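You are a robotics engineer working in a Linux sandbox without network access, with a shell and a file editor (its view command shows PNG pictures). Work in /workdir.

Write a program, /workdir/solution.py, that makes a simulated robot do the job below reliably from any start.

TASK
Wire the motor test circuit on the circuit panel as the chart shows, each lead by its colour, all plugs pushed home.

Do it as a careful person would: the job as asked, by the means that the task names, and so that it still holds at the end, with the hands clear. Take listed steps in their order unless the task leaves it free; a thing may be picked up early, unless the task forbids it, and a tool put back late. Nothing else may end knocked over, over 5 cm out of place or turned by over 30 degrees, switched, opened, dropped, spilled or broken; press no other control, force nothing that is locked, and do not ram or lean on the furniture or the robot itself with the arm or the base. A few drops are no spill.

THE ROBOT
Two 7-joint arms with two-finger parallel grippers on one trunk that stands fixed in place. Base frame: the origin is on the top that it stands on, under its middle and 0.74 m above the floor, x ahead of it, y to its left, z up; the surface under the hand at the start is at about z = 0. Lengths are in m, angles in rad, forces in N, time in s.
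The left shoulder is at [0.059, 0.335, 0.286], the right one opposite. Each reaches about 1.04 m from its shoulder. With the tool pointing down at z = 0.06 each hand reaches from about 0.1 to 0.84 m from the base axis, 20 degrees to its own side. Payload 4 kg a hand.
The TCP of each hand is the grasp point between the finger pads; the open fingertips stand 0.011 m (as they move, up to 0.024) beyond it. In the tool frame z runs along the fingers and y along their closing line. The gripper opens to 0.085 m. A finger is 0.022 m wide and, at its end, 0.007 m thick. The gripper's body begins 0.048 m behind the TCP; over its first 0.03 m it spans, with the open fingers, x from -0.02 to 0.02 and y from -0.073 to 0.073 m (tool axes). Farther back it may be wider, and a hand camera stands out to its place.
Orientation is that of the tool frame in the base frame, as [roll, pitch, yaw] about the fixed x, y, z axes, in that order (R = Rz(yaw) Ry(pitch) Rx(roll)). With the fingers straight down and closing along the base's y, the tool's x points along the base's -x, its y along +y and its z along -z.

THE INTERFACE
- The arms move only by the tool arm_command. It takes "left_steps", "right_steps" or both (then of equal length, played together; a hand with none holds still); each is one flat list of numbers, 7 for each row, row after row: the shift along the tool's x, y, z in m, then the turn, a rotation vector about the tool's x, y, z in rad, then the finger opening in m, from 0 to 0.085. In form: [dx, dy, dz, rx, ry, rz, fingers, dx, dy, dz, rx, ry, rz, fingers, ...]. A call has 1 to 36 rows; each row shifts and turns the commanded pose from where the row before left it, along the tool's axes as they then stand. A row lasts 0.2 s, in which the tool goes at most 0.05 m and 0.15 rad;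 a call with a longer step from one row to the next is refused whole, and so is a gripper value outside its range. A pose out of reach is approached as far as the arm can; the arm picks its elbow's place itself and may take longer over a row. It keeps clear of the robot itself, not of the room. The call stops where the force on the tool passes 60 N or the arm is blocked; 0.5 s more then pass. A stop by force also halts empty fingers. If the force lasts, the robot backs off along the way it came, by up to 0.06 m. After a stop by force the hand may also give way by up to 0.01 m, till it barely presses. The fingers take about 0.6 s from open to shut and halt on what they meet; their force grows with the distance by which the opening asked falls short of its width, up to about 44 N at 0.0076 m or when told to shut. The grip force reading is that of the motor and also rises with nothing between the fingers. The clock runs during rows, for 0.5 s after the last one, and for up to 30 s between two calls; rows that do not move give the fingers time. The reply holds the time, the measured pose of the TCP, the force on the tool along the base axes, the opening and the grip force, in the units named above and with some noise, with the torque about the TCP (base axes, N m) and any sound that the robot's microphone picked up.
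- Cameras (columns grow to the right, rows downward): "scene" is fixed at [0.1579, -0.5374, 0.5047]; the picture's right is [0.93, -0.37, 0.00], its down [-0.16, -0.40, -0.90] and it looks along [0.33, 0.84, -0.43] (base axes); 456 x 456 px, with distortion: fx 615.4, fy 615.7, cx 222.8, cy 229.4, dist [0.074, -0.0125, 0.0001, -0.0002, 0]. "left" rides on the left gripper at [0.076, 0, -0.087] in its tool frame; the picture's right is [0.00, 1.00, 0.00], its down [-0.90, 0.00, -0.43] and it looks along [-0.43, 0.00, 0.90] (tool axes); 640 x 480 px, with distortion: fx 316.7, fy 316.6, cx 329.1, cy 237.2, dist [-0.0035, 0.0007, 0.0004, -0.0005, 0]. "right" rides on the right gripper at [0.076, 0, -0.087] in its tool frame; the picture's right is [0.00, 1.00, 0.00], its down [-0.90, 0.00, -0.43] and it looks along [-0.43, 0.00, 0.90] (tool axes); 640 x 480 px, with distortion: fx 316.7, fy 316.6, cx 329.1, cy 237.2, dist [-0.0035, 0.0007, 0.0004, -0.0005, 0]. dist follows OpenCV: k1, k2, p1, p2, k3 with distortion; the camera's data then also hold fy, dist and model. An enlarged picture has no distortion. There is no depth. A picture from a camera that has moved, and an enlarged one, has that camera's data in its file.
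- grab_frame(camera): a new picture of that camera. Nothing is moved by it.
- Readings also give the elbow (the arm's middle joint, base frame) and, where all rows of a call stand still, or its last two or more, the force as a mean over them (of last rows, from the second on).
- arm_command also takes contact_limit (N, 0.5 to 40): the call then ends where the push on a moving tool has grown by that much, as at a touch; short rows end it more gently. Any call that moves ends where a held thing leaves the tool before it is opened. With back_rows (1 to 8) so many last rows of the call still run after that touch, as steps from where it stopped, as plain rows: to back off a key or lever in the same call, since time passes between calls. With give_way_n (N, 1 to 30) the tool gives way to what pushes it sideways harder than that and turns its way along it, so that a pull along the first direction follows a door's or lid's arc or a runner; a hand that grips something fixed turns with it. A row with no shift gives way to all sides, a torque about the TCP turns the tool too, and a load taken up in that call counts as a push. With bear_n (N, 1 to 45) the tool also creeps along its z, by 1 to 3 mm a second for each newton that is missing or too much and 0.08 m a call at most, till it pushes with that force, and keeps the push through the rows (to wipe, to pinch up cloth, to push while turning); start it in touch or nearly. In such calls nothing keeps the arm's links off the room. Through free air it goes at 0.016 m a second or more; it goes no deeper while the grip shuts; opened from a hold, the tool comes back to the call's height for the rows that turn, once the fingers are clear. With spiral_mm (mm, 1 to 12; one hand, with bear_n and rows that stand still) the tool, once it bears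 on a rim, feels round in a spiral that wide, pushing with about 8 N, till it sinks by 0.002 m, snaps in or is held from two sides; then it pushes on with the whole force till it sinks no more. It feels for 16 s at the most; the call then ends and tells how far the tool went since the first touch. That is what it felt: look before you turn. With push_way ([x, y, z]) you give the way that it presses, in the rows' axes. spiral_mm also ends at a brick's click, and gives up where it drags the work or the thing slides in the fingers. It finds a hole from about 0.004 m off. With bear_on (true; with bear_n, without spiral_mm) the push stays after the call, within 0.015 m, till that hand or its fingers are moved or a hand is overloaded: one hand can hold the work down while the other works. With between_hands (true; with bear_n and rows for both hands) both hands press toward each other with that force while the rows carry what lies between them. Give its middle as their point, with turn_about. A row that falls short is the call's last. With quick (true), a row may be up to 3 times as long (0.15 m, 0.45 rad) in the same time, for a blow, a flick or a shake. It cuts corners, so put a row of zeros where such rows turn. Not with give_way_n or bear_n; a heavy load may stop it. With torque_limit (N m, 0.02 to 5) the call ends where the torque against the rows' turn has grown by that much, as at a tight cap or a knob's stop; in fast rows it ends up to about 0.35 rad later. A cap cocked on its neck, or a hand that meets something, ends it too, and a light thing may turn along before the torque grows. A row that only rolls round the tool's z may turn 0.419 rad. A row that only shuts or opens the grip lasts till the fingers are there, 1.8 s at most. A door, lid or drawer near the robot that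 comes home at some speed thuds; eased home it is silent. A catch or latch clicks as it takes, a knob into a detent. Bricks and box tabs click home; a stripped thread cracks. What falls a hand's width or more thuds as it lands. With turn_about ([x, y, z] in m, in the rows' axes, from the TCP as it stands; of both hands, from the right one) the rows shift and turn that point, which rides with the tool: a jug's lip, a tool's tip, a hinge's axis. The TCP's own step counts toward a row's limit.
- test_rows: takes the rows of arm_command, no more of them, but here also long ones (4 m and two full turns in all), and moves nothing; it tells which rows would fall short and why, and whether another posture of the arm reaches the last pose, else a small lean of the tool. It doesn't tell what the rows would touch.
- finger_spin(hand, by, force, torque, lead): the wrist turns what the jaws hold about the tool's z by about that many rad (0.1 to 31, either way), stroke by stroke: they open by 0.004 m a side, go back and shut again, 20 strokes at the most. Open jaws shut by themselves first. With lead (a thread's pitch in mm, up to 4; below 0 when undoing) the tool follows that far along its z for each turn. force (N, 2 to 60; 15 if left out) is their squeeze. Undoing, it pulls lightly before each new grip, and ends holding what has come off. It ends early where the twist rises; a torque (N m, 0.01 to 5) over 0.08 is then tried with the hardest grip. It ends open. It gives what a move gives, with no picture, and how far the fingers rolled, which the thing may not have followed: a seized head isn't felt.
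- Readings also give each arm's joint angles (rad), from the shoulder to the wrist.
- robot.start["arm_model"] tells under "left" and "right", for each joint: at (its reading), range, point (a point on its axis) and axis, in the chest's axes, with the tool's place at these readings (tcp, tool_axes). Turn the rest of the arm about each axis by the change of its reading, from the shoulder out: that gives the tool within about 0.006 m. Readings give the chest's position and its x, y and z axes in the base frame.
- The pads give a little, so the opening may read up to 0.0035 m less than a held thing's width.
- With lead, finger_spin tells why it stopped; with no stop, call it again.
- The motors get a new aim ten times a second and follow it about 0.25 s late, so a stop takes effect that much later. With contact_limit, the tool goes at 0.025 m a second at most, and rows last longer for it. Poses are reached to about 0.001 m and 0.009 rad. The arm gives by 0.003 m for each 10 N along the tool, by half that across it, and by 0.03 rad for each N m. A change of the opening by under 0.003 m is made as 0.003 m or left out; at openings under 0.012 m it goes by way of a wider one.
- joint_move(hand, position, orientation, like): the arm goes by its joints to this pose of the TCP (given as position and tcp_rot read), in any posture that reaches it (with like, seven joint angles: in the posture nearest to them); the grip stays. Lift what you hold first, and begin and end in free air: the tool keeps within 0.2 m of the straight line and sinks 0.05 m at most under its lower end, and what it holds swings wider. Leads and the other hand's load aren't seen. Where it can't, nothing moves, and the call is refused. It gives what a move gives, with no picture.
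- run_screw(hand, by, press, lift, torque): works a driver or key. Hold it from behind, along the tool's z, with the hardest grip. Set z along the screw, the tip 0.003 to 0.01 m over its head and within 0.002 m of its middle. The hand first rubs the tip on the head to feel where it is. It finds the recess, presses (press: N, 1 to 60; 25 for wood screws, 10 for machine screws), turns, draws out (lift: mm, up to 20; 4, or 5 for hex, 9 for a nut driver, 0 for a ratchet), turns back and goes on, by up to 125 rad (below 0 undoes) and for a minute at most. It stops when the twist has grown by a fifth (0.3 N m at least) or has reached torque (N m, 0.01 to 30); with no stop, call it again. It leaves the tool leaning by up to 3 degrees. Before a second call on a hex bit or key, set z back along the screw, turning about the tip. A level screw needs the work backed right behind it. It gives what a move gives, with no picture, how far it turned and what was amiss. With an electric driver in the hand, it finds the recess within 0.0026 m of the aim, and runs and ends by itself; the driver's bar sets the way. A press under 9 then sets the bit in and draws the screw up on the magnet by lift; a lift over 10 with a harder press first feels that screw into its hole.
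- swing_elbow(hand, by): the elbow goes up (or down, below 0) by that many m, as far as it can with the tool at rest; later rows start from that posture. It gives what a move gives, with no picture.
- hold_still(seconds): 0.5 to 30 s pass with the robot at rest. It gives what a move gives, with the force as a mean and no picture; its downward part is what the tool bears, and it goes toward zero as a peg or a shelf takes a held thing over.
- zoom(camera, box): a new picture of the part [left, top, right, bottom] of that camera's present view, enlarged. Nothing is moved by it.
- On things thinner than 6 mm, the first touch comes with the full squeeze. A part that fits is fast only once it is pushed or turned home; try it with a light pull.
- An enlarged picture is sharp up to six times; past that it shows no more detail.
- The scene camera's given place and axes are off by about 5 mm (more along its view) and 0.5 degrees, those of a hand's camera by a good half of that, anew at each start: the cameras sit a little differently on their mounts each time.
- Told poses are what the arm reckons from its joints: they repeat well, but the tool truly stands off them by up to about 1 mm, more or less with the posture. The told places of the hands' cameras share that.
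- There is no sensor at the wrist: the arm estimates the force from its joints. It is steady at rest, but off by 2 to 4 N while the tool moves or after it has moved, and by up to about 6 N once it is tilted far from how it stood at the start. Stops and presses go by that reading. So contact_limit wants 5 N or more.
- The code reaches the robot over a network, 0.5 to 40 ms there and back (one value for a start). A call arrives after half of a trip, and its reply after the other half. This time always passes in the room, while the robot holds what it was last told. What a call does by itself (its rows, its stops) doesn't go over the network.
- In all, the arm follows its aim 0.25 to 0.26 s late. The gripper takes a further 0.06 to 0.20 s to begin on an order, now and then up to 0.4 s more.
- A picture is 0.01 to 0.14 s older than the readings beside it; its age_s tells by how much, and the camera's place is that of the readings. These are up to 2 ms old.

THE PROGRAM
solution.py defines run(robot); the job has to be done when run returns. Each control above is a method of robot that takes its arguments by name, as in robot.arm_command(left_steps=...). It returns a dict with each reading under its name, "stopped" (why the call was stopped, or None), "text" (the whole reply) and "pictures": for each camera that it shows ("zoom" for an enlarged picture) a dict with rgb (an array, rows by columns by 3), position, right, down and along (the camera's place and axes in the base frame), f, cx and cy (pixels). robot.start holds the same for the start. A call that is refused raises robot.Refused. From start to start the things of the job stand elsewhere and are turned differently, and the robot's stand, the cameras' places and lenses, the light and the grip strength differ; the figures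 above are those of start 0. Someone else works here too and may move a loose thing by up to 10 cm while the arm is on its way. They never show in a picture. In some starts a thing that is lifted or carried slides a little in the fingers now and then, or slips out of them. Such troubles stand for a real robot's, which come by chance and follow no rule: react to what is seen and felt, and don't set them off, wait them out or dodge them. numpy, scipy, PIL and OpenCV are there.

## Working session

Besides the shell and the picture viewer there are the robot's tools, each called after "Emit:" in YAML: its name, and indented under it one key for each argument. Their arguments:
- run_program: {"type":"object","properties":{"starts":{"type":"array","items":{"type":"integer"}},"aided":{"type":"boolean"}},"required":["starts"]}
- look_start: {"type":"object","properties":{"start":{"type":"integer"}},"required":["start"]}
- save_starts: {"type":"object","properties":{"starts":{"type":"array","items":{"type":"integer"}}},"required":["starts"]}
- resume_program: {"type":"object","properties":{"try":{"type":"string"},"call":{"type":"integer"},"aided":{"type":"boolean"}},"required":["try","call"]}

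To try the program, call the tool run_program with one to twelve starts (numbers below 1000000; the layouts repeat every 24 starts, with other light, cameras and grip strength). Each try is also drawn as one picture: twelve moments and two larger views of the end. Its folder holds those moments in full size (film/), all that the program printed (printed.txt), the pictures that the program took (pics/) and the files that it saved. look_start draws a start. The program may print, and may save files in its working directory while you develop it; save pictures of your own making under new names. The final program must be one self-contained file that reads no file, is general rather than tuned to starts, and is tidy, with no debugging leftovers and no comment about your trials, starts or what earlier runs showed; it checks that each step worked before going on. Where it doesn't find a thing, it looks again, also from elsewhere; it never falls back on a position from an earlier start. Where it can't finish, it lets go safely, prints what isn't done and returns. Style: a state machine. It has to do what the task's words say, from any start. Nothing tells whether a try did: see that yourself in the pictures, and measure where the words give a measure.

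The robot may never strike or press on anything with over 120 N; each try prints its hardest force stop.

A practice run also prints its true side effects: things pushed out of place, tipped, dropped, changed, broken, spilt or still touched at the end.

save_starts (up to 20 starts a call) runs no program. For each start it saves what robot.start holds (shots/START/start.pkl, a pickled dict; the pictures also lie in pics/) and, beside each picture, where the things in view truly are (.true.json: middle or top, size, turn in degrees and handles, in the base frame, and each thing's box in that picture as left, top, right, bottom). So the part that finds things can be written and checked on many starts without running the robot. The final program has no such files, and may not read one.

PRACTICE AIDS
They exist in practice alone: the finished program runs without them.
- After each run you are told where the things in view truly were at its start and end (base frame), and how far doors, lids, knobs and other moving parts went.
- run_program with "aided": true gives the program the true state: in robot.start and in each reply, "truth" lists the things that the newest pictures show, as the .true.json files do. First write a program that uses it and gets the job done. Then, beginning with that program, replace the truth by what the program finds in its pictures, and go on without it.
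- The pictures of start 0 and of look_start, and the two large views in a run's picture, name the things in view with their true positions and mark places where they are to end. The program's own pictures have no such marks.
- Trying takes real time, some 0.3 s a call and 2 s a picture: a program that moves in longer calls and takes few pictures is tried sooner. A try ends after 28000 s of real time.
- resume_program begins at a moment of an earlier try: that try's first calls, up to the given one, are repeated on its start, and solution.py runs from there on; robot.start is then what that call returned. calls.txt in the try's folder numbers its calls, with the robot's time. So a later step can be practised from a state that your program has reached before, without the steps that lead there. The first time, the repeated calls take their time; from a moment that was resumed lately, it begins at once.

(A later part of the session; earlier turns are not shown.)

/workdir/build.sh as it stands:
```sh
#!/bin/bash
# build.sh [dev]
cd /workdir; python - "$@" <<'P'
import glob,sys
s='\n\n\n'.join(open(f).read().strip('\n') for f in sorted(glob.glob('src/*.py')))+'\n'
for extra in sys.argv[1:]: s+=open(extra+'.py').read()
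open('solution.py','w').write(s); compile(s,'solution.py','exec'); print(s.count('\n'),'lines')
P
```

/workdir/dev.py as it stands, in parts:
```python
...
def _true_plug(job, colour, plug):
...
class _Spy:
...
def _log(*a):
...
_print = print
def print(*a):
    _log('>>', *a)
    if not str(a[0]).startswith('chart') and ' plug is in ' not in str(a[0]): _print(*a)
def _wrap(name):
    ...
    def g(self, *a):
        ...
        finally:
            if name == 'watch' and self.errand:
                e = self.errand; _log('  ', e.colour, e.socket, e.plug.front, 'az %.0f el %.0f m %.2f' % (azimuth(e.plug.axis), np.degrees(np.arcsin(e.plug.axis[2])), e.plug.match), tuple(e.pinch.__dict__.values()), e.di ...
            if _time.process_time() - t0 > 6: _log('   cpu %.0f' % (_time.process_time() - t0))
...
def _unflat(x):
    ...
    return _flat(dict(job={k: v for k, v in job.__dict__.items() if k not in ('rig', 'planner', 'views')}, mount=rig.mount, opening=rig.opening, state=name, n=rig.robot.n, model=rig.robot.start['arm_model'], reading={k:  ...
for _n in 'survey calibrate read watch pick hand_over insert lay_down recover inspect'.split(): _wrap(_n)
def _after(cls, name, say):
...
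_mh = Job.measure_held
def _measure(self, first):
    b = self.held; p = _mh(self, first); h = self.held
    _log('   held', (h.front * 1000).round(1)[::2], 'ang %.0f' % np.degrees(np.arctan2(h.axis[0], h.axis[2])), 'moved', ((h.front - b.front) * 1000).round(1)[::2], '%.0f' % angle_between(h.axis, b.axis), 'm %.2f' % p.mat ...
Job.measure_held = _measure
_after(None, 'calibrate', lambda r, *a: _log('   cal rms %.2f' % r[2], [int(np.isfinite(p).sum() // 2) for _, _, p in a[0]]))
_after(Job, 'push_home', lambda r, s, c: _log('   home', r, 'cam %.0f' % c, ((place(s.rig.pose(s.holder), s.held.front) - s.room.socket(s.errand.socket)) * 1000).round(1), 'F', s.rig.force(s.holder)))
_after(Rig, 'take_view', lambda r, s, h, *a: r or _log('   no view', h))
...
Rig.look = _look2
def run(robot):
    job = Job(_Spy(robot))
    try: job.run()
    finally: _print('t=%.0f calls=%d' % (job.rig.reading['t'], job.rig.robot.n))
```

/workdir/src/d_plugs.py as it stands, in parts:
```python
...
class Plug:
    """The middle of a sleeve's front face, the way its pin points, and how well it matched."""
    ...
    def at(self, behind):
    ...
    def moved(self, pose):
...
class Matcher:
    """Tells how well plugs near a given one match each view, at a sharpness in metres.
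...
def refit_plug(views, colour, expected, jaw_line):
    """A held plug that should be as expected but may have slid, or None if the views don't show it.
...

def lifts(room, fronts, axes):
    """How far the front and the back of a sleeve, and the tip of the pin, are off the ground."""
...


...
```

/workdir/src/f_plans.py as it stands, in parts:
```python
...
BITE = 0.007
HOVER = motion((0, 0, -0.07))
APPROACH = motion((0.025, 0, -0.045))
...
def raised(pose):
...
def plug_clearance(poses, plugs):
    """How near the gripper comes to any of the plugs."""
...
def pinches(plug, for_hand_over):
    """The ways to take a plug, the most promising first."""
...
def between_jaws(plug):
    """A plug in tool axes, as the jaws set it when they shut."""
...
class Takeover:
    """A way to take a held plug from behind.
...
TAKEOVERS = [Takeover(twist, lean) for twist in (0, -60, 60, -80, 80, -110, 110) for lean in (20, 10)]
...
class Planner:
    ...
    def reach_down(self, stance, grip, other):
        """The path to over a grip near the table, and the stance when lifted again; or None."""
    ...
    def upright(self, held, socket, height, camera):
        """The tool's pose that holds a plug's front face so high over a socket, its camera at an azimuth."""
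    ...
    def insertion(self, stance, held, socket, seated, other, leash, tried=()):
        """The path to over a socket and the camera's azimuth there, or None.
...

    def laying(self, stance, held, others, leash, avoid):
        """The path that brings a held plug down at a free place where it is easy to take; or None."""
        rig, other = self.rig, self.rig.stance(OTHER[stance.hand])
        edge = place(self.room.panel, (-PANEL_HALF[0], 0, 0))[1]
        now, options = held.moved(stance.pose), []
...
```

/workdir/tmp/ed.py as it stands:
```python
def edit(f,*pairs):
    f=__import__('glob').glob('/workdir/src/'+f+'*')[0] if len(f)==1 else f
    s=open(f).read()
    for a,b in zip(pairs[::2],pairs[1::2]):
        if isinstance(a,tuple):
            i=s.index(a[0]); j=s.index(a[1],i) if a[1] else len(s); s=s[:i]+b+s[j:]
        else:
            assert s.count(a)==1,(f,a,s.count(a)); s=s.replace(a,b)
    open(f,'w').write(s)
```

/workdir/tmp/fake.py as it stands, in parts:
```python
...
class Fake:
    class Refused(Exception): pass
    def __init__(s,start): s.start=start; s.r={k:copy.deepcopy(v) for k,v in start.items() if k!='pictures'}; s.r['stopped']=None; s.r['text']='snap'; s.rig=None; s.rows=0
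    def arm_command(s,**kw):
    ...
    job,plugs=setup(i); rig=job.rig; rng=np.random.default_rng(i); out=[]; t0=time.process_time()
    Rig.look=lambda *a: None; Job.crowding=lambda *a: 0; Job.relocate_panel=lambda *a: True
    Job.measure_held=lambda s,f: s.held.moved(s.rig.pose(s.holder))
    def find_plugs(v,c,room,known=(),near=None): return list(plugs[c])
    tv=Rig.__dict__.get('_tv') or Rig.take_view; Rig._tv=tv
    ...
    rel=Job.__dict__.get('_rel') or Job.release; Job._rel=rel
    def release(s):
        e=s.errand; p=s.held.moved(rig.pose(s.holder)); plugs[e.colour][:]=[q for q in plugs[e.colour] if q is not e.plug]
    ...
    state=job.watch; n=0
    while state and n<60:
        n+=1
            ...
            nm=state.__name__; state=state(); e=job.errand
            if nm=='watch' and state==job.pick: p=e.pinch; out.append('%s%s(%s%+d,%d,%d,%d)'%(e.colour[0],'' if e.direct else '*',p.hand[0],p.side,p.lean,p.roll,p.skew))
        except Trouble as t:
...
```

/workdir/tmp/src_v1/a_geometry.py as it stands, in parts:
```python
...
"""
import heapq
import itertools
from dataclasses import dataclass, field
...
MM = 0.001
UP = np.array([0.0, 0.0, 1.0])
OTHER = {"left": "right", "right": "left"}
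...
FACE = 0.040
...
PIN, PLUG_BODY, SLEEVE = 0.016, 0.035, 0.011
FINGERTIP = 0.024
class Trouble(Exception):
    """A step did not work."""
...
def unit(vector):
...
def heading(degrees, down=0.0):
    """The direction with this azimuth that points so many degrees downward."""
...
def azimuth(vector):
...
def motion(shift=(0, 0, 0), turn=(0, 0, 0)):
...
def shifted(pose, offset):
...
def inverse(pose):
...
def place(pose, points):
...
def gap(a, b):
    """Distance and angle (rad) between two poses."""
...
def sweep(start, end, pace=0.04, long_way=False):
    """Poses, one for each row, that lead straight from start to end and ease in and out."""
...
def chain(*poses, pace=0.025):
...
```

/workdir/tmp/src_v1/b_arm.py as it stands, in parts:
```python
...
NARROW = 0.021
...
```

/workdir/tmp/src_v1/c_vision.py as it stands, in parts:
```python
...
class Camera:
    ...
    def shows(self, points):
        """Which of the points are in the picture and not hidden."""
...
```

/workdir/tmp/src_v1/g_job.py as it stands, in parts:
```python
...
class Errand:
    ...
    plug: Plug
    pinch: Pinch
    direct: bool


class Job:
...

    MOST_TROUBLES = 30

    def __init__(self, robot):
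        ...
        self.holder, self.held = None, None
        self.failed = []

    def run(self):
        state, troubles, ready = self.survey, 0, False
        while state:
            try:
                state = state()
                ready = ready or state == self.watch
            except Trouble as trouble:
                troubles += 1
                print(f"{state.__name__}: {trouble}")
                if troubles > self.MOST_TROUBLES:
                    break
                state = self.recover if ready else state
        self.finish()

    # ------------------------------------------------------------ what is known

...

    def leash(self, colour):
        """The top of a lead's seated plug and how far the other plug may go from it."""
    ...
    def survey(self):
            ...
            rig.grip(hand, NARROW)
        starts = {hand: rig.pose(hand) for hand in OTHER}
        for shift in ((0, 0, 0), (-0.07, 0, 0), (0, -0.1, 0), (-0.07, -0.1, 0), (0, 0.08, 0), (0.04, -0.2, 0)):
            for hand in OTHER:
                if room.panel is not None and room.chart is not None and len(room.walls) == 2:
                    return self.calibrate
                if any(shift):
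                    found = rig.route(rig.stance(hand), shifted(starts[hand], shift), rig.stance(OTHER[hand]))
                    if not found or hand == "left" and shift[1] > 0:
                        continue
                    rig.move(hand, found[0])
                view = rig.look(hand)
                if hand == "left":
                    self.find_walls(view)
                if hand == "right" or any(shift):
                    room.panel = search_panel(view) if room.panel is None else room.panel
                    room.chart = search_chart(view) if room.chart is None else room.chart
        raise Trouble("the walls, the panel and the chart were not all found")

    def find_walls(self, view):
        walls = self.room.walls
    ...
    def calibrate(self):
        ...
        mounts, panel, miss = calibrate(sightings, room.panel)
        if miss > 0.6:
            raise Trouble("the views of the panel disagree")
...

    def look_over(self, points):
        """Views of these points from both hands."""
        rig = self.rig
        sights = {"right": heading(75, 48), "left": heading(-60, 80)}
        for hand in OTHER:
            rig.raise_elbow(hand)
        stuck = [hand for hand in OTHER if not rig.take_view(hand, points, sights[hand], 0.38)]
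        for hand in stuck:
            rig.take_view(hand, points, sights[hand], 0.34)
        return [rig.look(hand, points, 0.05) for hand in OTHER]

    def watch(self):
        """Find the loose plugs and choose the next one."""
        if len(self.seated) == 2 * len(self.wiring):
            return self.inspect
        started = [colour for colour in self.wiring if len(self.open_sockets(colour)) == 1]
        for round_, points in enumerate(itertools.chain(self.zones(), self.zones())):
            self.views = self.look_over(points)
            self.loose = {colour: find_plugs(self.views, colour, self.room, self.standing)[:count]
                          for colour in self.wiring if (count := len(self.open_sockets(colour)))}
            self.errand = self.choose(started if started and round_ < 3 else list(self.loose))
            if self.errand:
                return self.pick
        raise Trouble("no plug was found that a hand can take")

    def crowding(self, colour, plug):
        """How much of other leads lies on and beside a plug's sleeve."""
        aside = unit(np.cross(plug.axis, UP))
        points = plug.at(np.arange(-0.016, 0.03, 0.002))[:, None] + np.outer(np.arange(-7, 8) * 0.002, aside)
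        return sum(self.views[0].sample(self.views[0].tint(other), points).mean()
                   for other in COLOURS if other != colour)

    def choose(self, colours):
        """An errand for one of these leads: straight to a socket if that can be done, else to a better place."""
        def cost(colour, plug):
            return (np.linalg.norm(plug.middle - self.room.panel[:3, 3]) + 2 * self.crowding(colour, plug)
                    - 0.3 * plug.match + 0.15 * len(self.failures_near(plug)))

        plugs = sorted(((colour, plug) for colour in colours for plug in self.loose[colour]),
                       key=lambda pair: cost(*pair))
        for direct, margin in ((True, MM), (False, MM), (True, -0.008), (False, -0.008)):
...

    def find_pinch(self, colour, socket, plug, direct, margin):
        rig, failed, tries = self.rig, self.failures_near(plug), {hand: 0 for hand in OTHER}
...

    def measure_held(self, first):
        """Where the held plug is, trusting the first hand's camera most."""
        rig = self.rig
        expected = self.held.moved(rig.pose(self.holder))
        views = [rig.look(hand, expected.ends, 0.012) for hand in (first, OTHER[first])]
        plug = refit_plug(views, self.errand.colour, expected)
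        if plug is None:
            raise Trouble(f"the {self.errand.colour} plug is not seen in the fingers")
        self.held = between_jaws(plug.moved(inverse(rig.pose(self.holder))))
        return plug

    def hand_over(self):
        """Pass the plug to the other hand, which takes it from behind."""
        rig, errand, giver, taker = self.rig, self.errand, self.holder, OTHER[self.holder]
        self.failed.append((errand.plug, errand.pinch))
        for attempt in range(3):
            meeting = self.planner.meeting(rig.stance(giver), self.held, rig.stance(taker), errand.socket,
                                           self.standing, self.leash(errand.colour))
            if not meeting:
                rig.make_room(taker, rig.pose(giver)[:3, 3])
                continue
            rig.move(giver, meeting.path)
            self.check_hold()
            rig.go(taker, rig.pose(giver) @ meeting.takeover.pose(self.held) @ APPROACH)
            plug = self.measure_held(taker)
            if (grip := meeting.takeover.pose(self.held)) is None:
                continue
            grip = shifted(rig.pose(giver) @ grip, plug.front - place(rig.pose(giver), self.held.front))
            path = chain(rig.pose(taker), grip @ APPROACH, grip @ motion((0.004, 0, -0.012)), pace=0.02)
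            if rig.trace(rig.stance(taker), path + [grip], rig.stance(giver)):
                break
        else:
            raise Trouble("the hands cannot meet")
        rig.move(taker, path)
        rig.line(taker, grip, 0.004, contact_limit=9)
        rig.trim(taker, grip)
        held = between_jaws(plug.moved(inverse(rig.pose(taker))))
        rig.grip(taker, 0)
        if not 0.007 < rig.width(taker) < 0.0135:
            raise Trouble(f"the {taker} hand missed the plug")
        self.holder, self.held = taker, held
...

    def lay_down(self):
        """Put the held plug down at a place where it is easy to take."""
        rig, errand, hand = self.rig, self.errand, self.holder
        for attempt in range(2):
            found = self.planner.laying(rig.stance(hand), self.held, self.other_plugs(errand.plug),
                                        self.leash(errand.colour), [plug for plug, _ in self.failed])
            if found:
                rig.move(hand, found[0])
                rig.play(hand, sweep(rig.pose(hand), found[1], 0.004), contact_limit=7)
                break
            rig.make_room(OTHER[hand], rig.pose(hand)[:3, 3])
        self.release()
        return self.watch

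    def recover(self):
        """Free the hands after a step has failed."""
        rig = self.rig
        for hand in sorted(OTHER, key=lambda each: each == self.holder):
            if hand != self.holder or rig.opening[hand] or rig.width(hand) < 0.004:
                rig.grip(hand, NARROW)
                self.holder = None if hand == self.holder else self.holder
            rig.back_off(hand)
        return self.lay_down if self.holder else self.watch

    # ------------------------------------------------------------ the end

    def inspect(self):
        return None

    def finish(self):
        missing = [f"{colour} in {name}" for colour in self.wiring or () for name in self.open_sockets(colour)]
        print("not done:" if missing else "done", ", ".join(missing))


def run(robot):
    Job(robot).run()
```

```bash
cd /workdir; export OMP_NUM_THREADS=1 OPENBLAS_NUM_THREADS=1; python - <<'E'
exec(open('tmp/ed.py').read())
edit('d','''def lifts(''','''def standing_height(view, colour, socket):
    """How far a plug that stands upright in a socket is from home; None if the view shows none."""
    aside = unit(np.cross(view.eye - socket, UP))
    heights, shifts = grid(np.arange(-0.002, PIN, MM / 2), np.arange(-2, 2.1, 0.5) * MM).reshape(-1, 3).T[:2]
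    matcher = Matcher([view], colour, Plug(socket + MM * UP, -UP), MM)
    if not matcher.parts:
        return None
    fronts = socket + np.outer(heights, UP) + np.outer(shifts, aside)
    scores = matcher(fronts, np.tile(-UP, (len(fronts), 1)))[0] - 10 * np.abs(heights)
    return heights[scores.argmax()] if scores.max() > 0.3 else None


def lifts(''')
edit('g','''        self.failed = []

''','''        self.failed = []
        self.unchecked = []

''',
('    def run(self):','    # ------------------------------------------------------------ what is known'),'''    def run(self):
        state, troubles, ready = self.survey, 0, False
        for _ in range(self.MOST_STEPS):
            try:
                state = state()
                ready = ready or state == self.watch
            except Trouble as trouble:
                troubles += 1
                print(f"{state.__name__}: {trouble}")
                state = self.recover if ready else state
            if state is None or troubles > self.MOST_TROUBLES:
                break
        self.finish()

''',
'''    MOST_TROUBLES = 30
''','''    MOST_STEPS, MOST_TROUBLES = 400, 40
''',
'''    def leash(self, colour):''','''    def colour_of(self, socket):
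        return next(colour for colour, ends in self.wiring.items() if socket in ends)

    def leash(self, colour):''',
('        starts = {hand: rig.pose','    def find_walls'),'''        starts = {hand: rig.pose(hand) for hand in OTHER}
        shifts = ((0, 0, 0), (-0.07, 0, 0), (0, -0.1, 0), (-0.07, -0.1, 0), (0, 0.08, 0), (0.04, -0.2, 0))
        for shift, hand in itertools.product(shifts, OTHER):
            if any(shift):
                found = rig.route(rig.stance(hand), shifted(starts[hand], shift), rig.stance(OTHER[hand]))
                if not found or hand == "left" and shift[1] > 0:
                    continue
                rig.move(hand, found[0])
            view = rig.look(hand)
            if hand == "left":
                self.find_walls(view)
            if hand == "right" or any(shift):
                room.panel = search_panel(view) if room.panel is None else room.panel
                room.chart = search_chart(view) if room.chart is None else room.chart
            if room.panel is not None and room.chart is not None and len(room.walls) == 2:
                return self.calibrate
        raise Trouble("the walls, the panel and the chart were not all found")

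''',
'if miss > 0.6:','if miss > 0.2 * MM:',
('    def look_over','    def crowding'),'''    def look_over(self, points):
        """Views of these points from both hands."""
        rig = self.rig
        sights = {"right": heading(75, 48), "left": heading(-60, 80)}
        for hand in OTHER:
            rig.raise_elbow(hand)
        stuck = [hand for hand in OTHER if not rig.take_view(hand, points, sights[hand], 0.38)]
        for hand in stuck:
            rig.take_view(hand, points, sights[hand], 0.34)
        views = [rig.look(hand, points, 0.05) for hand in OTHER]
        if self.panel_has_moved(views):
            views = [rig.look(hand, points, 0.05) for hand in OTHER]
        return views

    def panel_has_moved(self, views):
        """Follow the panel if these views show it at another place."""
        before = self.room.panel
        if max(view.shows(self.socket_points).sum() for view in views) < 4:
            return False
        poses = (fit_pose(view, before, SOCKET_POINTS, panel_collars(view, before)) for view in views)
        if any(pose is not None and gap(pose, before)[0] < 0.004 for pose in poses):
            return False
        self.relocate_panel(*OTHER)
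        return gap(self.room.panel, before)[0] > 0.004

    def relocate_panel(self, *hands):
        """Measure the panel's pose anew with the first of these hands' cameras that shows it."""
        for points, hand in itertools.product((self.socket_points, None), hands):
            pose = locate_panel(self.rig.look(hand, points, 0.02), self.room.panel)
            if pose is not None:
                self.room.panel = pose
                return

    def watch(self):
        """Find the loose plugs and choose the next one."""
        if self.unchecked:
            return self.inspect
        if len(self.seated) == 2 * len(self.wiring):
            return None
        started = [colour for colour in self.wiring if len(self.open_sockets(colour)) == 1]
        for round_, points in enumerate(itertools.chain(self.zones(), self.zones())):
            self.views = self.look_over(points)
            self.loose = {colour: find_plugs(self.views, colour, self.room, self.standing)[:count]
                          for colour in self.wiring if (count := len(self.open_sockets(colour)))}
            self.errand = self.choose(started if started and round_ < 3 else list(self.loose))
            if self.errand:
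                return self.approach
        self.unchecked = [name for colour in self.wiring for name in self.open_sockets(colour)]
        self.failed.clear()
        raise Trouble("no plug was found that a hand can take")

''',
('    def find_pinch','    def measure_held'),'''    def has_room(self, plug, grip, margin):
        """Whether the gripper keeps this margin to the other plugs on its last way to a grip."""
        return grip is not None and plug_clearance([grip, grip @ motion(-0.012 * UP)],
                                                   self.other_plugs(plug)) >= margin

    def find_pinch(self, colour, socket, plug, direct, margin):
        rig, failed, tries = self.rig, self.failures_near(plug), {hand: 0 for hand in OTHER}
        if direct and sum(pinch.bite == BITE for pinch in failed) >= 2:
            return None
        aside = functools.cache(lambda hand: (rig.way_out(hand, plug.front) or (None, rig.stance(hand)))[1])
        for pinch in pinches(plug, direct):
            if pinch in failed or tries[pinch.hand] >= 8:
                continue
            grip, stance = pinch.pose(plug, self.room), rig.stance(pinch.hand)
            if not self.has_room(plug, grip, margin) or not self.planner.reach_down(stance, grip, None):
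                continue
            tries[pinch.hand] += 1
            taker = rig.stance(OTHER[pinch.hand])
            found = (self.planner.reach_down(stance, grip, taker)
                     or self.planner.reach_down(stance, grip, taker := aside(taker.hand)))
            if found and (not direct or self.planner.meeting(found[1], between_jaws(plug.moved(inverse(grip))),
                                                             taker, socket, self.standing, self.leash(colour))):
                return pinch
        return None

    # ------------------------------------------------------------ moving a plug

    def with_room(self, hand, point, plan):
        """What plan, a function of both arms' stances, gives; the other hand makes room if need be."""
        rig = self.rig
        if not (found := plan(rig.stance(hand), rig.stance(OTHER[hand]))):
            rig.make_room(OTHER[hand], point)
            if not (found := plan(rig.stance(hand), rig.stance(OTHER[hand]))):
                rig.raise_elbow(hand)
                found = plan(rig.stance(hand), rig.stance(OTHER[hand]))
        return found

    def approach(self):
        """Go over the chosen plug and look at it closely; choose anew if it lies otherwise."""
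        rig, room = self.rig, self.room
        for _ in range(3):
            errand, seen = self.errand, self.errand.plug
            hand, grip = errand.pinch.hand, errand.pinch.pose(seen, room)
            self.failed.append((seen, errand.pinch))
            found = self.with_room(hand, seen.front, lambda arm, other: self.planner.reach_down(arm, grip, other))
            if not found:
                raise Trouble("the way to the plug is not free")
            rig.move(hand, found[0])
            views = [rig.look(hand, seen.ends, 0.02), *self.views]
            plugs = find_plugs(views, errand.colour, room, self.standing, seen)
            if not plugs:
                raise Trouble(f"the {errand.colour} plug is not where it was seen")
            errand.plug = plug = min(plugs, key=lambda each: np.linalg.norm(each.ends - seen.ends))
            self.loose[errand.colour] = [plug] + [
                each for each in self.loose[errand.colour]
                if each is not seen and np.linalg.norm(each.middle - plug.middle) > 0.009]
            if np.linalg.norm(plug.ends - seen.ends, axis=1).max() > 0.015:
                self.failed.pop()
            elif (grip := errand.pinch.pose(plug, room)) is not None and self.with_room(
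                    hand, plug.front, lambda arm, other: rig.trace(arm, chain(arm.pose, grip), other)):
                return self.pick
            rig.back_off(hand)
            self.errand = self.choose([errand.colour])
            if not self.errand:
                break
        raise Trouble("no grip was found for the plug")

    def pick(self):
        """Take the plug under the hand and lift it."""
        rig, errand, hand = self.rig, self.errand, self.errand.pinch.hand
        grip = errand.pinch.pose(errand.plug, self.room)
        rig.line(hand, grip @ motion(-0.016 * UP), 0.02)
        if rig.play(hand, sweep(rig.pose(hand), grip, 0.004), contact_limit=8):
            rig.line(hand, rig.pose(hand) @ motion(-1.5 * MM * UP))
        held = between_jaws(errand.plug.moved(inverse(rig.pose(hand))))
        if held.at(min(errand.pinch.bite, 0.011))[2] > FINGERTIP + MM:
            raise Trouble("the fingers landed on something")
        rig.grip(hand, 0)
        if not 0.004 < rig.width(hand) < 0.0128:
            raise Trouble(f"the fingers did not shut on the {errand.colour} plug alone")
        self.holder, self.held = hand, held
        rig.move(hand, chain(rig.pose(hand), grip @ HOVER, raised(grip @ HOVER), pace=0.02))
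        self.check_hold()
        if errand.direct:
            return self.hand_over
        self.failed.pop()
        return self.lay_down

''',
('    def measure_held','    def release'),'''    def measure_held(self, first):
        """Where the held plug is, trusting the first hand's camera most; None if it is not seen."""
        rig, pose = self.rig, self.rig.pose(self.holder)
        expected = self.held.moved(pose)
        views = [rig.look(hand, expected.ends, 0.012) for hand in (first, OTHER[first])]
        plug = refit_plug(views, self.errand.colour, expected, pose[:3, 1])
        if plug is not None:
            self.held = between_jaws(plug.moved(inverse(pose)))
        return plug

    def view_from_side(self, sign=1):
        """Let the free hand's camera see the held plug along the line of the jaws."""
        rig, pose, hand = self.rig, self.rig.pose(self.holder), OTHER[self.holder]
        side = pose[:3, 1] * np.sign(pose[:3, 1] @ (pose[:3, 3] - rig.pose(hand)[:3, 3]))
        watched = self.held.moved(pose).at(np.linspace(-0.04, 0.005, 6))
        rig.take_view(hand, watched, heading(azimuth(side) + 25 * (sign < 0), 35 + 10 * (sign < 0)), 0.25)

    def takeover_grip(self, twist, plug):
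        """The taker's path to just behind the held plug, and its grip; or None."""
        rig, giver = self.rig, self.rig.stance(self.holder)
        taker = rig.stance(OTHER[self.holder])
        for lean in (20, 15, 10, 5):
            if (grip := Takeover(twist, lean).pose(self.held)) is not None:
                grip = shifted(giver.pose @ grip, plug.front - place(giver.pose, self.held.front))
                path = chain(taker.pose, grip @ APPROACH, grip @ motion((0.004, 0, -0.012)), pace=0.02)
                if rig.trace(taker, path + [grip], giver):
                    return path, grip
        return None

    def hand_over(self):
        """Pass the plug to the other hand, which takes it from behind."""
        rig, errand, giver, taker = self.rig, self.errand, self.holder, OTHER[self.holder]
        twists = []
        for _ in range(3):
            takeovers = sorted(TAKEOVERS, key=lambda each: twists.count(each.twist))[:len(TAKEOVERS) - len(twists)]
            meeting = self.with_room(giver, rig.pose(giver)[:3, 3], lambda arm, other: self.planner.meeting(
                arm, self.held, other, errand.socket, self.standing, self.leash(errand.colour), takeovers))
            if not meeting:
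                raise Trouble("the hands cannot meet")
            rig.move(giver, meeting.path)
            self.check_hold()
            rig.go(taker, rig.pose(giver) @ meeting.takeover.pose(self.held) @ APPROACH)
            if not (plug := self.measure_held(taker)):
                twists += [meeting.takeover.twist] * 2
            elif found := self.takeover_grip(meeting.takeover.twist, plug):
                break
            rig.back_off(taker)
        else:
            raise Trouble(f"the {errand.colour} plug is not offered well")
        path, grip = found
        rig.move(taker, path)
        rig.line(taker, grip, 0.004, contact_limit=9)
        rig.trim(taker, grip)
        held = between_jaws(plug.moved(inverse(rig.pose(taker))))
        rig.grip(taker, 0)
        if not 0.007 < rig.width(taker) < 0.0135:
            raise Trouble(f"the {taker} hand missed the plug")
        self.holder, self.held = taker, held
        rig.grip(giver, NARROW)
        rig.line(giver, rig.pose(giver) @ HOVER, 0.02)
        self.check_hold()
        self.failed.pop()
        return self.insert

    def insert(self):
        """Carry the plug over its socket, push it home and let it go."""
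        rig, errand, hand = self.rig, self.errand, self.holder
        tried = []
        for attempt in range(6):
            socket = self.room.socket(errand.socket)
            found = self.with_room(hand, socket, lambda arm, other: self.planner.insertion(
                arm, self.held, errand.socket, self.standing, other, self.leash(errand.colour), tried[1:]))
            if not found:
                break
            path, camera = found
            rig.move(hand, path)
            self.check_hold()
            self.view_from_side((-1) ** attempt)
            self.relocate_panel(hand, OTHER[hand])
            if np.linalg.norm(self.room.socket(errand.socket) - socket) > 0.01 or not self.measure_held(hand):
                continue
            if not rig.trace(rig.stance(hand), chain(rig.pose(hand), self.over_socket(0, camera)), None):
                continue
            self.unchecked = [errand.socket]
            if self.feel_in(camera, len(tried)) and self.push_home(len(tried)):
                return self.let_stand
            self.draw_out()
            tried.append(camera)
        self.failed.append((errand.plug, errand.pinch))
        raise Trouble(f"the {errand.colour} plug did not go into {errand.socket}")

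    def over_socket(self, height, camera):
        return self.planner.upright(self.held, self.errand.socket, height, camera)

    @property
    def held_height(self):
        return place(self.rig.pose(self.holder), self.held.front)[2] - FACE

    def feel_in(self, camera, failures):
        """Lower the pin into its socket; tells whether it got down to it.

        After a failure the pin first circles outward just over the face, to push cords aside.
        """
        rig, hand, above = self.rig, self.holder, self.over_socket(PIN + 0.006, camera)
        rig.line(hand, above, 0.015)
        rig.trim(hand, above)
        if failures:
            low, reach = self.over_socket(PIN + 0.0014, camera), min(0.008 + 0.002 * failures, 0.012)
            circles = [shifted(low, min(turn / 360, 1) * reach * heading(turn)) for turn in range(0, 740, 20)]
            rig.play(hand, circles, contact_limit=8)
            rig.move(hand, chain(rig.pose(hand), shifted(rig.pose(hand), 0.005 * UP), above))
            rig.trim(hand, above)
        rig.snapped = False
        rig.play(hand, sweep(rig.pose(hand), self.over_socket(PIN - 0.005, camera), 0.003), contact_limit=7)
        return self.held_height < PIN + 0.0025

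    def push_home(self, failures=0):
        """Press the held plug down; it is home when it has snapped in or is seen to sit on the face."""
        rig, hand = self.rig, self.holder
        rig.command(hand, [np.zeros(6)] * 4, push_way=self.held.axis.tolist(), spiral_mm=3 + min(failures, 2),
                    bear_n=26 if failures < 2 else 33)
        self.check_hold()
        return rig.snapped or self.held_height < 0.002 and self.measure_held(hand) and self.held_height < 0.0012

    def draw_out(self):
        """Take a plug that is not home out of its socket again."""
        rig, pose = self.rig, self.rig.pose(self.holder)
        rig.move(self.holder, chain(pose, shifted(pose, 0.02 * UP), pace=0.005)
                 + chain(shifted(pose, 0.02 * UP), shifted(pose, 0.07 * UP), pace=0.015))
        self.check_hold()
        self.unchecked = []

    def let_stand(self):
        """Let go of a plug that is home; after the last one, all are to be checked."""
        self.seated[self.errand.socket] = self.errand.colour
        self.unchecked = list(self.seated) if len(self.seated) == 2 * len(self.wiring) else []
        print(f"{self.errand.colour} plug is in {self.errand.socket}")
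        self.release()
        return self.watch

''',
('    def lay_down','\n\ndef run(robot)'),'''    def lay_down(self):
        """Put the held plug down at a place where it is easy to take."""
        rig, errand, hand = self.rig, self.errand, self.holder
        found = self.with_room(hand, rig.pose(hand)[:3, 3], lambda arm, other: self.planner.laying(
            arm, self.held, other, self.other_plugs(errand.plug), self.leash(errand.colour),
            [plug for plug, _ in self.failed]))
        if found:
            rig.move(hand, found[0])
            rig.play(hand, sweep(rig.pose(hand), found[1], 0.004), contact_limit=7)
        self.release()
        return self.watch

    def recover(self):
        """Free the hands after a step has failed."""
        rig = self.rig
        if self.holder and (rig.width(self.holder) < 0.004 or self.unchecked):
            self.holder = self.held = None
        for hand in sorted(OTHER, key=lambda each: each == self.holder):
            if hand != self.holder:
                rig.grip(hand, NARROW)
            rig.back_off(hand)
        return self.lay_down if self.holder else self.watch

    # ------------------------------------------------------------ the end

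    def inspect(self):
        """Look whether plugs stand in the sockets that are still to be checked, and are home."""
        rig, room, heights, looks = self.rig, self.room, {}, 0
        for hand, turn, down in (("right", 35, 48), ("left", -45, 48), ("right", 80, 42), ("left", -80, 42),
                                 ("right", 0, 55), ("left", 0, 55)):
            doubtful = [name for name in self.unchecked if heights.get(name, 1) > 0.0035]
            if not doubtful:
                break
            points = np.array([room.socket(name) + height * UP for name in doubtful for height in (0.003, 0.03)])
            sight = heading(azimuth(room.panel[:3, 1]) + turn, down)
            rig.make_room(OTHER[hand], room.panel[:3, 3])
            if not rig.take_view(hand, points, sight, 0.28):
                continue
            looks += 1
            self.relocate_panel(hand)
            for name in doubtful:
                view = rig.look(hand, Plug(room.socket(name), -UP).ends, 0.015)
                if (height := standing_height(view, self.colour_of(name), room.socket(name))) is not None:
                    heights[name] = min(height, heights.get(name, 1))
        if not looks:
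            raise Trouble("the sockets cannot be seen")
        for name in self.unchecked:
            self.seated[name] = self.colour_of(name)
            if heights.get(name, 1) > 0.0035:
                del self.seated[name]
        self.unchecked = [name for name, height in heights.items() if height > 0.0035]
        if not self.unchecked:
            return self.watch
        name = self.unchecked[0]
        self.errand = Errand(self.colour_of(name), name, Plug(room.socket(name) + heights[name] * UP, -UP))
        return self.press

    def press(self):
        """Take a plug that stands in its socket without being home, and push it down."""
        rig, errand = self.rig, self.errand
        self.held = Plug(np.array([0.003, 0, FINGERTIP + 0.012]), heading(0, -75))
        for hand, camera in itertools.product(("right", "left"), range(0, 360, 45)):
            grip = self.over_socket(errand.plug.front[2] - FACE, camera)
            if self.has_room(errand.plug, grip, 0.002) and self.planner.reach_down(rig.stance(hand), grip, None):
                if found := self.with_room(hand, errand.plug.front,
                                           lambda arm, other: self.planner.reach_down(arm, grip, other)):
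                    break
        else:
            raise Trouble(f"the plug in {errand.socket} cannot be reached")
        rig.move(hand, found[0] + chain(grip @ HOVER, grip @ motion(-0.03 * UP)))
        rig.line(hand, grip, 0.004, contact_limit=8)
        rig.grip(hand, 0)
        self.holder, rig.snapped = hand, False
        self.check_hold()
        if self.push_home():
            return self.let_stand
        self.draw_out()
        return self.insert

    def finish(self):
        """Leave the hands empty and clear, and tell what is not done."""
        for step in (self.recover, self.lay_down, self.release):
            if self.room.panel is not None and (self.holder or step == self.recover):
                try:
                    step()
                except Trouble as trouble:
                    print(f"finish: {trouble}")
        missing = [f"{colour} plug in {name}" for colour in self.wiring or () for name in self.open_sockets(colour)]
        missing += [f"check of {name}" for name in self.unchecked]
        if not self.wiring:
            print("not done: the chart was not read, and no lead is wired")
        else:
            print(f"not done: {', '.join(missing)}" if missing else "done: all plugs are home")
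''',
'''    pinch: Pinch
    direct: bool
''','''    pinch: Pinch = None
    direct: bool = True
''')
edit('f','''    def laying(self, stance, held, others, leash, avoid):
        """The path that brings a held plug down at a free place where it is easy to take; or None."""
        rig, other = self.rig, self.rig.stance(OTHER[stance.hand])
''','''    def laying(self, stance, held, other, others, leash, avoid):
        """The path that brings a held plug down at a free place where it is easy to take; or None."""
        rig = self.rig
''')
edit('a','import heapq\n','import functools\nimport heapq\n')
edit('dev.py',"'survey calibrate read watch pick hand_over insert lay_down recover inspect'","'survey calibrate read watch approach pick hand_over insert let_stand lay_down recover inspect press'",
"            if name == 'watch' and self.errand:\n","            if name == 'approach' and self.errand:\n                e = self.errand; _log('  ', e.plug.front, 'az %.0f el %.0f m %.2f' % (azimuth(e.plug.axis), np.degrees(np.arcsin(e.plug.axis[2])), e.plug.match), _true_plug(self, e.colour, e.plug))\n            if name == 'pick': _log('   w %.1f' % (rig.width(self.errand.pinch.hand) * 1000))\n            if name == 'watch' and self.errand and self.errand.pinch:\n",
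"    b = self.held; p = _mh(self, first); h = self.held\n","    b = self.held; p = _mh(self, first); h = self.held\n    if not p: _log('   held not seen'); return p\n",
"'   cal rms %.2f' % r[2]","'   cal rms %.3f' % (r[2] * 1000)",
"_after(Job, 'push_home', lambda r, s, c: _log('   home', r, 'cam %.0f' % c, ","_after(None, 'standing_height', lambda r, v, c, *a: _log('   stands', c, r if r is None else round(r * 1000, 1)))\n_after(Job, 'relocate_panel', lambda r, s, *a: _log('   panel', (s.room.panel[:2, 3] * 1000).round(1), '%.1f' % azimuth(s.room.panel[:3, 0])))\n_after(Job, 'feel_in', lambda r, s, c, f: _log('   feel', r, 'cam %.0f' % c, f, '%.1f' % (s.held_height * 1000)))\n_after(Job, 'push_home', lambda r, s, *a: _log('   home', bool(r), ",
"if not str(a[0]).startswith('chart') and ' plug is in ' not in str(a[0]): _print(*a)","if not str(a[0]).startswith('chart') and ' plug is in ' not in str(a[0]): _print(str(a[0])[:110])",
('def run(robot):',''),'''Job.MOST_TROUBLES = 12
_RESUME = None
def run(robot):
    spy = _Spy(robot)
    if _RESUME:
        s = _unflat(_pickle.loads(__import__('base64').b64decode(_RESUME)))
        spy.start = {**s['reading'], **robot.start, 'arm_model': s['model']}; spy.n = s['n']
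    job = Job(spy)
    if _RESUME:
        job.__dict__.update(s['job']); job.rig.room = job.planner.room = job.room; job.rig.mount = s['mount']; job.rig.opening = s['opening']
        job.survey = lambda: job.watch if s['state'] == 'watch' else getattr(job, s['state'])
    try: job.run()
    finally: _print('t=%.0f calls=%d' % (job.rig.reading['t'], job.rig.robot.n))
''')
edit('g','''                ready = ready or state == self.watch
''','',"state, troubles, ready = self.survey, 0, False","state, troubles = self.survey, 0","state = self.recover if ready else state","state = self.recover if self.wiring else state")
open('tmp/mkresume.py','w').write('''import sys,base64,glob
r,s=sys.argv[1].split(':'); d=glob.glob(f'/workdir/runs/{r}_start{s}')[0]
open('/workdir/resume.py','w').write('_RESUME = %r\\n' % base64.b64encode(open(f'{d}/state_{sys.argv[2]}.pkl','rb').read()))
''')
E
./build.sh dev; sed -i "s/s.r\['text'\]='snap'/s.r['text']='heard: snap'/; s/if nm=='watch' and state==job.pick/if nm=='watch' and state==job.approach/; s/Job.relocate_panel=lambda \*a: True/Job.relocate_panel=lambda *a: True; Job.panel_has_moved=lambda *a: False; standing_height=lambda *a: 0.0/; s/while state and n<60/while state and n<90/; s/def find_plugs(v,c,room,known=(),near=None): return list(plugs\[c\])/def find_plugs(v,c,room,known=(),near=None): return list(plugs[c])/" tmp/fake.py; (timeout 550 python tmp/fake.py 0 5 & timeout 550 python tmp/fake.py 9 11; wait)
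```

```text
2094 lines
9 8 t=454 cpu=16 180 90 -2 90 0 -90 g(l+1,10,0,0) g(l+1,0,0,0) b(l+1,0,0,0) b(r+1,20,0,0) r(l+1,0,0,0) !insert:the red plug did not go into BATTERY + r(l+1,0,0,0) r(l+1,10,0,0) y(l+1,0,0,0) y(l+1,0,0,0)
11 8 t=513 cpu=44 178 90 0 89 0 -90 g(l+1,0,0,0) g*(l-1,0,0,0) g(l+1,0,0,0) b(l+1,0,-8,0) b(r-1,0,0,0) y(l+1,0,0,0) y(r-1,0,0,0) r*(l+1,20,0,0) r(l+1,0,0,0) r(l+1,0,0,0)
0 7 t=522 cpu=126 180 90 -2 90 0 -90 g(l-1,0,0,0) g*(l+1,0,0,0) g(l+1,0,0,0) y(l+1,0,8,0) y(l+1,10,0,0) b*(l+1,0,0,0) b*(l+1,0,0,0) b*(l+1,0,0,0) b(r+1,10,-8,-10) noview-r r(l-1,10,0,0) r(l+1,0,0,0) !watch:no plug was found that a hand can take
5 8 t=490 cpu=59 180 90 0 90 0 -90 y(l+1,0,-8,0) y(l+1,0,0,0) g(l+1,0,0,10) g(l+1,0,0,0) b(l-1,0,0,0) b*(l+1,20,0,0) b(l+1,0,0,0) r(l+1,20,0,0) r*(l+1,0,0,0) r*(l+1,0,0,0) r(l+1,0,0,0)
```

Emit:
run_program:
  starts: [0,5,9,19]
  aided: true

```text
start 0: the program ran to its end; ended at 502 s after 293 calls; force stops 0; side effects: none; picture: runs/013_start0/film.png
truly, at the start (base frame, m): red patch lead middle [0.373, 0.61, 0.002]; red plug middle [0.269, 0.573, 0.006], turned -62.0 degrees; red plug middle [0.285, 0.543, 0.006], turned -62.0 degrees; yellow patch lead middle [0.402, 0.413, 0.002]; yellow plug middle [0.31, 0.442, 0.006], turned -122.0 degrees; yellow plug middle [0.291, 0.414, 0.006], turned -122.0 degrees; blue patch lead middle [0.555, 0.382, 0.002]; blue plug middle [0.446, 0.398, 0.006], turned -90.0 degrees; blue plug middle [0.446, 0.364, 0.006], turned -90.0 degrees; green patch lead middle [0.561, 0.294, 0.002]; green plug middle [0.458, 0.329, 0.006], turned -103.0 degrees; green plug middle [0.45, 0.296, 0.006], turned -103.0 degrees; wiring chart middle [0.597, 0.049, 0.133], turned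 -92.0 degrees; circuit panel middle [0.293, 0.138, 0.028], turned -86.0 degrees
truly, at the end (base frame, m): red patch lead middle [0.375, 0.188, 0.105]; red plug middle [0.325, 0.124, 0.05], turned -144.0 degrees; red plug middle [0.317, 0.243, 0.05], turned -69.0 degrees; yellow patch lead middle [0.263, 0.155, 0.077]; yellow plug middle [0.231, 0.151, 0.05], turned 69.0 degrees; yellow plug middle [0.323, 0.158, 0.05], turned -42.0 degrees; blue patch lead middle [0.223, 0.04, 0.066]; blue plug middle [0.237, 0.065, 0.05], turned 97.0 degrees; blue plug middle [0.233, 0.117, 0.05], turned -84.0 degrees; green patch lead middle [0.288, 0.092, 0.066]; green plug middle [0.239, 0.031, 0.05], turned 41.0 degrees; green plug middle [0.319, 0.209, 0.05], turned -70.0 degrees; circuit panel middle [0.293, 0.138, 0.028], turned -86.0 degrees; wiring chart middle [0.597, 0.049, 0.133], turned -92.0 degrees
done: all plugs are home
t=502 calls=293

start 5: the program ran to its end; ended at 789 s after 445 calls; force stops 0; side effects: none; picture: runs/013_start5/film.png
truly, at the start (base frame, m): red patch lead middle [0.347, 0.249, 0.002]; red plug middle [0.262, 0.319, 0.006], turned -118.0 degrees; red plug middle [0.244, 0.291, 0.006], turned -121.0 degrees; yellow patch lead middle [0.321, 0.143, 0.002]; yellow plug middle [0.211, 0.157, 0.006], turned -88.0 degrees; yellow plug middle [0.212, 0.123, 0.006], turned -88.0 degrees; blue patch lead middle [0.381, 0.28, 0.004]; blue plug middle [0.282, 0.234, 0.006], turned -58.0 degrees; blue plug middle [0.301, 0.202, 0.006], turned -53.0 degrees; green patch lead middle [0.56, 0.102, 0.002]; green plug middle [0.449, 0.106, 0.006], turned -84.0 degrees; green plug middle [0.453, 0.072, 0.006],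 turned -84.0 degrees; circuit panel middle [0.25, -0.1, 0.028], turned -116.0 degrees; wiring chart middle [0.541, -0.267, 0.133], turned -92.0 degrees
truly, at the end (base frame, m): red patch lead middle [0.343, -0.1, 0.108]; red plug middle [0.271, -0.128, 0.05], turned -165.0 degrees; red plug middle [0.322, -0.02, 0.05], turned -160.0 degrees; yellow patch lead middle [0.259, -0.035, 0.067]; yellow plug middle [0.202, -0.058, 0.05], turned 40.0 degrees; yellow plug middle [0.285, -0.098, 0.05], turned -113.0 degrees; blue patch lead middle [0.19, -0.104, 0.1]; blue plug middle [0.165, -0.136, 0.05], turned 171.0 degrees; blue plug middle [0.187, -0.088, 0.05], turned 140.0 degrees; green patch lead middle [0.237, -0.139, 0.087]; green plug middle [0.15, -0.166, 0.05], turned 19.0 degrees; green plug middle [0.307, -0.051, 0.05], turned -93.0 degrees; circuit panel middle [0.25, -0.099, 0.028], turned -116.0 degrees; teal t-shirt middle [0.283, -0.707, 0.044], its own corners (two of the hem, then the upper outer ends) [[0.274, -0.613, 0.004], [0.302, -0.717, 0.002], [0.154, -0.626, 0.012], [0.342, -0.638, 0.001]], the middle of its top edge [0.25, -0.817, 0.004], 12% lying open; wiring chart middle [0.541, -0.267, 0.133], turned -92.0 degrees
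insert: the green plug did not go into MOTOR -
insert: the green plug did not go into MOTOR -
hand_over: the hands cannot meet
hand_over: the hands cannot meet
done: all plugs are home
t=789 calls=445

start 9: the program ran to its end; ended at 784 s after 429 calls; force stops 0; side effects: none; picture: runs/013_start9/film.png
truly, at the start (base frame, m): red patch lead middle [0.387, 0.564, 0.007]; red plug middle [0.304, 0.635, 0.006], turned -121.0 degrees; red plug middle [0.286, 0.606, 0.006], turned -121.0 degrees; yellow patch lead middle [0.517, 0.645, 0.002]; yellow plug middle [0.408, 0.625, 0.006], turned -71.0 degrees; yellow plug middle [0.419, 0.593, 0.006], turned -71.0 degrees; blue patch lead middle [0.551, 0.529, 0.002]; blue plug middle [0.441, 0.545, 0.006], turned -90.0 degrees; blue plug middle [0.442, 0.511, 0.006], turned -90.0 degrees; green patch lead middle [0.388, 0.445, 0.002]; green plug middle [0.288, 0.492, 0.006], turned -106.0 degrees; green plug middle [0.278, 0.459, 0.006], turned -106.0 degrees; wiring chart middle [0.595, 0.142, 0.133], turned -86.0 degrees; circuit panel middle [0.287, 0.231, 0.028], turned -79.0 degrees
truly, at the end (base frame, m): red patch lead middle [0.36, 0.287, 0.078]; red plug middle [0.321, 0.22, 0.05], turned -140.0 degrees; red plug middle [0.297, 0.338, 0.05], turned -67.0 degrees; yellow patch lead middle [0.257, 0.293, 0.077]; yellow plug middle [0.224, 0.235, 0.05], turned -146.0 degrees; yellow plug middle [0.314, 0.254, 0.05], turned -38.0 degrees; blue patch lead middle [0.283, 0.162, 0.075]; blue plug middle [0.241, 0.151, 0.05], turned 126.0 degrees; blue plug middle [0.231, 0.202, 0.05], turned -81.0 degrees; green patch lead middle [0.295, 0.188, 0.069]; green plug middle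 [0.248, 0.118, 0.05], turned 49.0 degrees; green plug middle [0.304, 0.304, 0.05], turned -54.0 degrees; circuit panel middle [0.287, 0.231, 0.028], turned -79.0 degrees; teal t-shirt middle [0.332, -0.357, 0.044], its own corners (two of the hem, then the upper outer ends) [[0.324, -0.263, 0.004], [0.352, -0.368, 0.002], [0.204, -0.276, 0.012], [0.392, -0.288, 0.001]], the middle of its top edge [0.3, -0.468, 0.004], 12% lying open
approach: the blue plug is not where it was seen
approach: the blue plug is not where it was seen
approach: the blue plug is not where it was seen
approach: the blue plug is not where it was seen
approach: the blue plug is not where it was seen
approach: the blue plug is not where it was seen
done: all plugs are home
t=784 calls=429

start 19: the program ran to its end; ended at 1139 s after 586 calls; force stops 0; side effects: none; picture: runs/013_start19/film.png
truly, at the start (base frame, m): red patch lead middle [0.441, 0.608, 0.002]; red plug middle [0.331, 0.612, 0.006], turned -84.0 degrees; red plug middle [0.335, 0.579, 0.006], turned -84.0 degrees; yellow patch lead middle [0.367, 0.501, 0.003]; yellow plug middle [0.261, 0.536, 0.005], turned -103.0 degrees; yellow plug middle [0.264, 0.523, 0.005], turned -108.0 degrees; blue patch lead middle [0.327, 0.453, 0.005]; blue plug middle [0.243, 0.402, 0.006], turned 111.0 degrees; blue plug middle [0.245, 0.373, 0.005], turned 138.0 degrees; green patch lead middle [0.469, 0.341, 0.002]; green plug middle [0.369, 0.387, 0.006], turned -108.0 degrees; green plug middle [0.358, 0.355, 0.006], turned -108.0 degrees; circuit panel middle [0.326, 0.169, 0.028], turned -103.0 degrees; wiring chart middle [0.599, 0.098, 0.133], turned -89.0 degrees
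truly, at the end (base frame, m): red patch lead middle [0.423, 0.196, 0.086]; red plug middle [0.353, 0.145, 0.05], turned -164.0 degrees; red plug middle [0.379, 0.262, 0.05], turned -91.0 degrees; yellow patch lead middle [0.348, 0.137, 0.075]; yellow plug middle [0.36, 0.179, 0.05], turned -85.0 degrees; yellow plug middle [0.368, 0.196, 0.061], turned -150.0 degrees; blue patch lead middle [0.291, 0.167, 0.064]; blue plug middle [0.263, 0.166, 0.05], turned -105.0 degrees; blue plug middle [0.251, 0.115, 0.05], turned 68.0 degrees; green patch lead middle [0.32, 0.118, 0.074]; green plug middle [0.244, 0.082, 0.05], turned 20.0 degrees; green plug middle [0.372, 0.229, 0.05], turned 82.0 degrees; circuit panel middle [0.326, 0.169, 0.028], turned -103.0 degrees; wiring chart middle [0.599, 0.098, 0.133], turned -89.0 degrees
insert: the blue plug did not go into MOTOR +
hand_over: the hands cannot meet
pick: the fingers landed on something
pick: the fingers landed on something
pick: the fingers landed on something
pick: the fingers landed on something
pick: the fingers landed on something
pick: the fingers landed on something
pick: the fingers landed on something
pick: the fingers did not shut on the blue plug alone
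approach: the yellow plug is not where it was seen
watch: no plug was found that a hand can take
watch: no plug was found that a hand can take
not done: yellow plug in METER +, check of METER +
t=1139 calls=586
```

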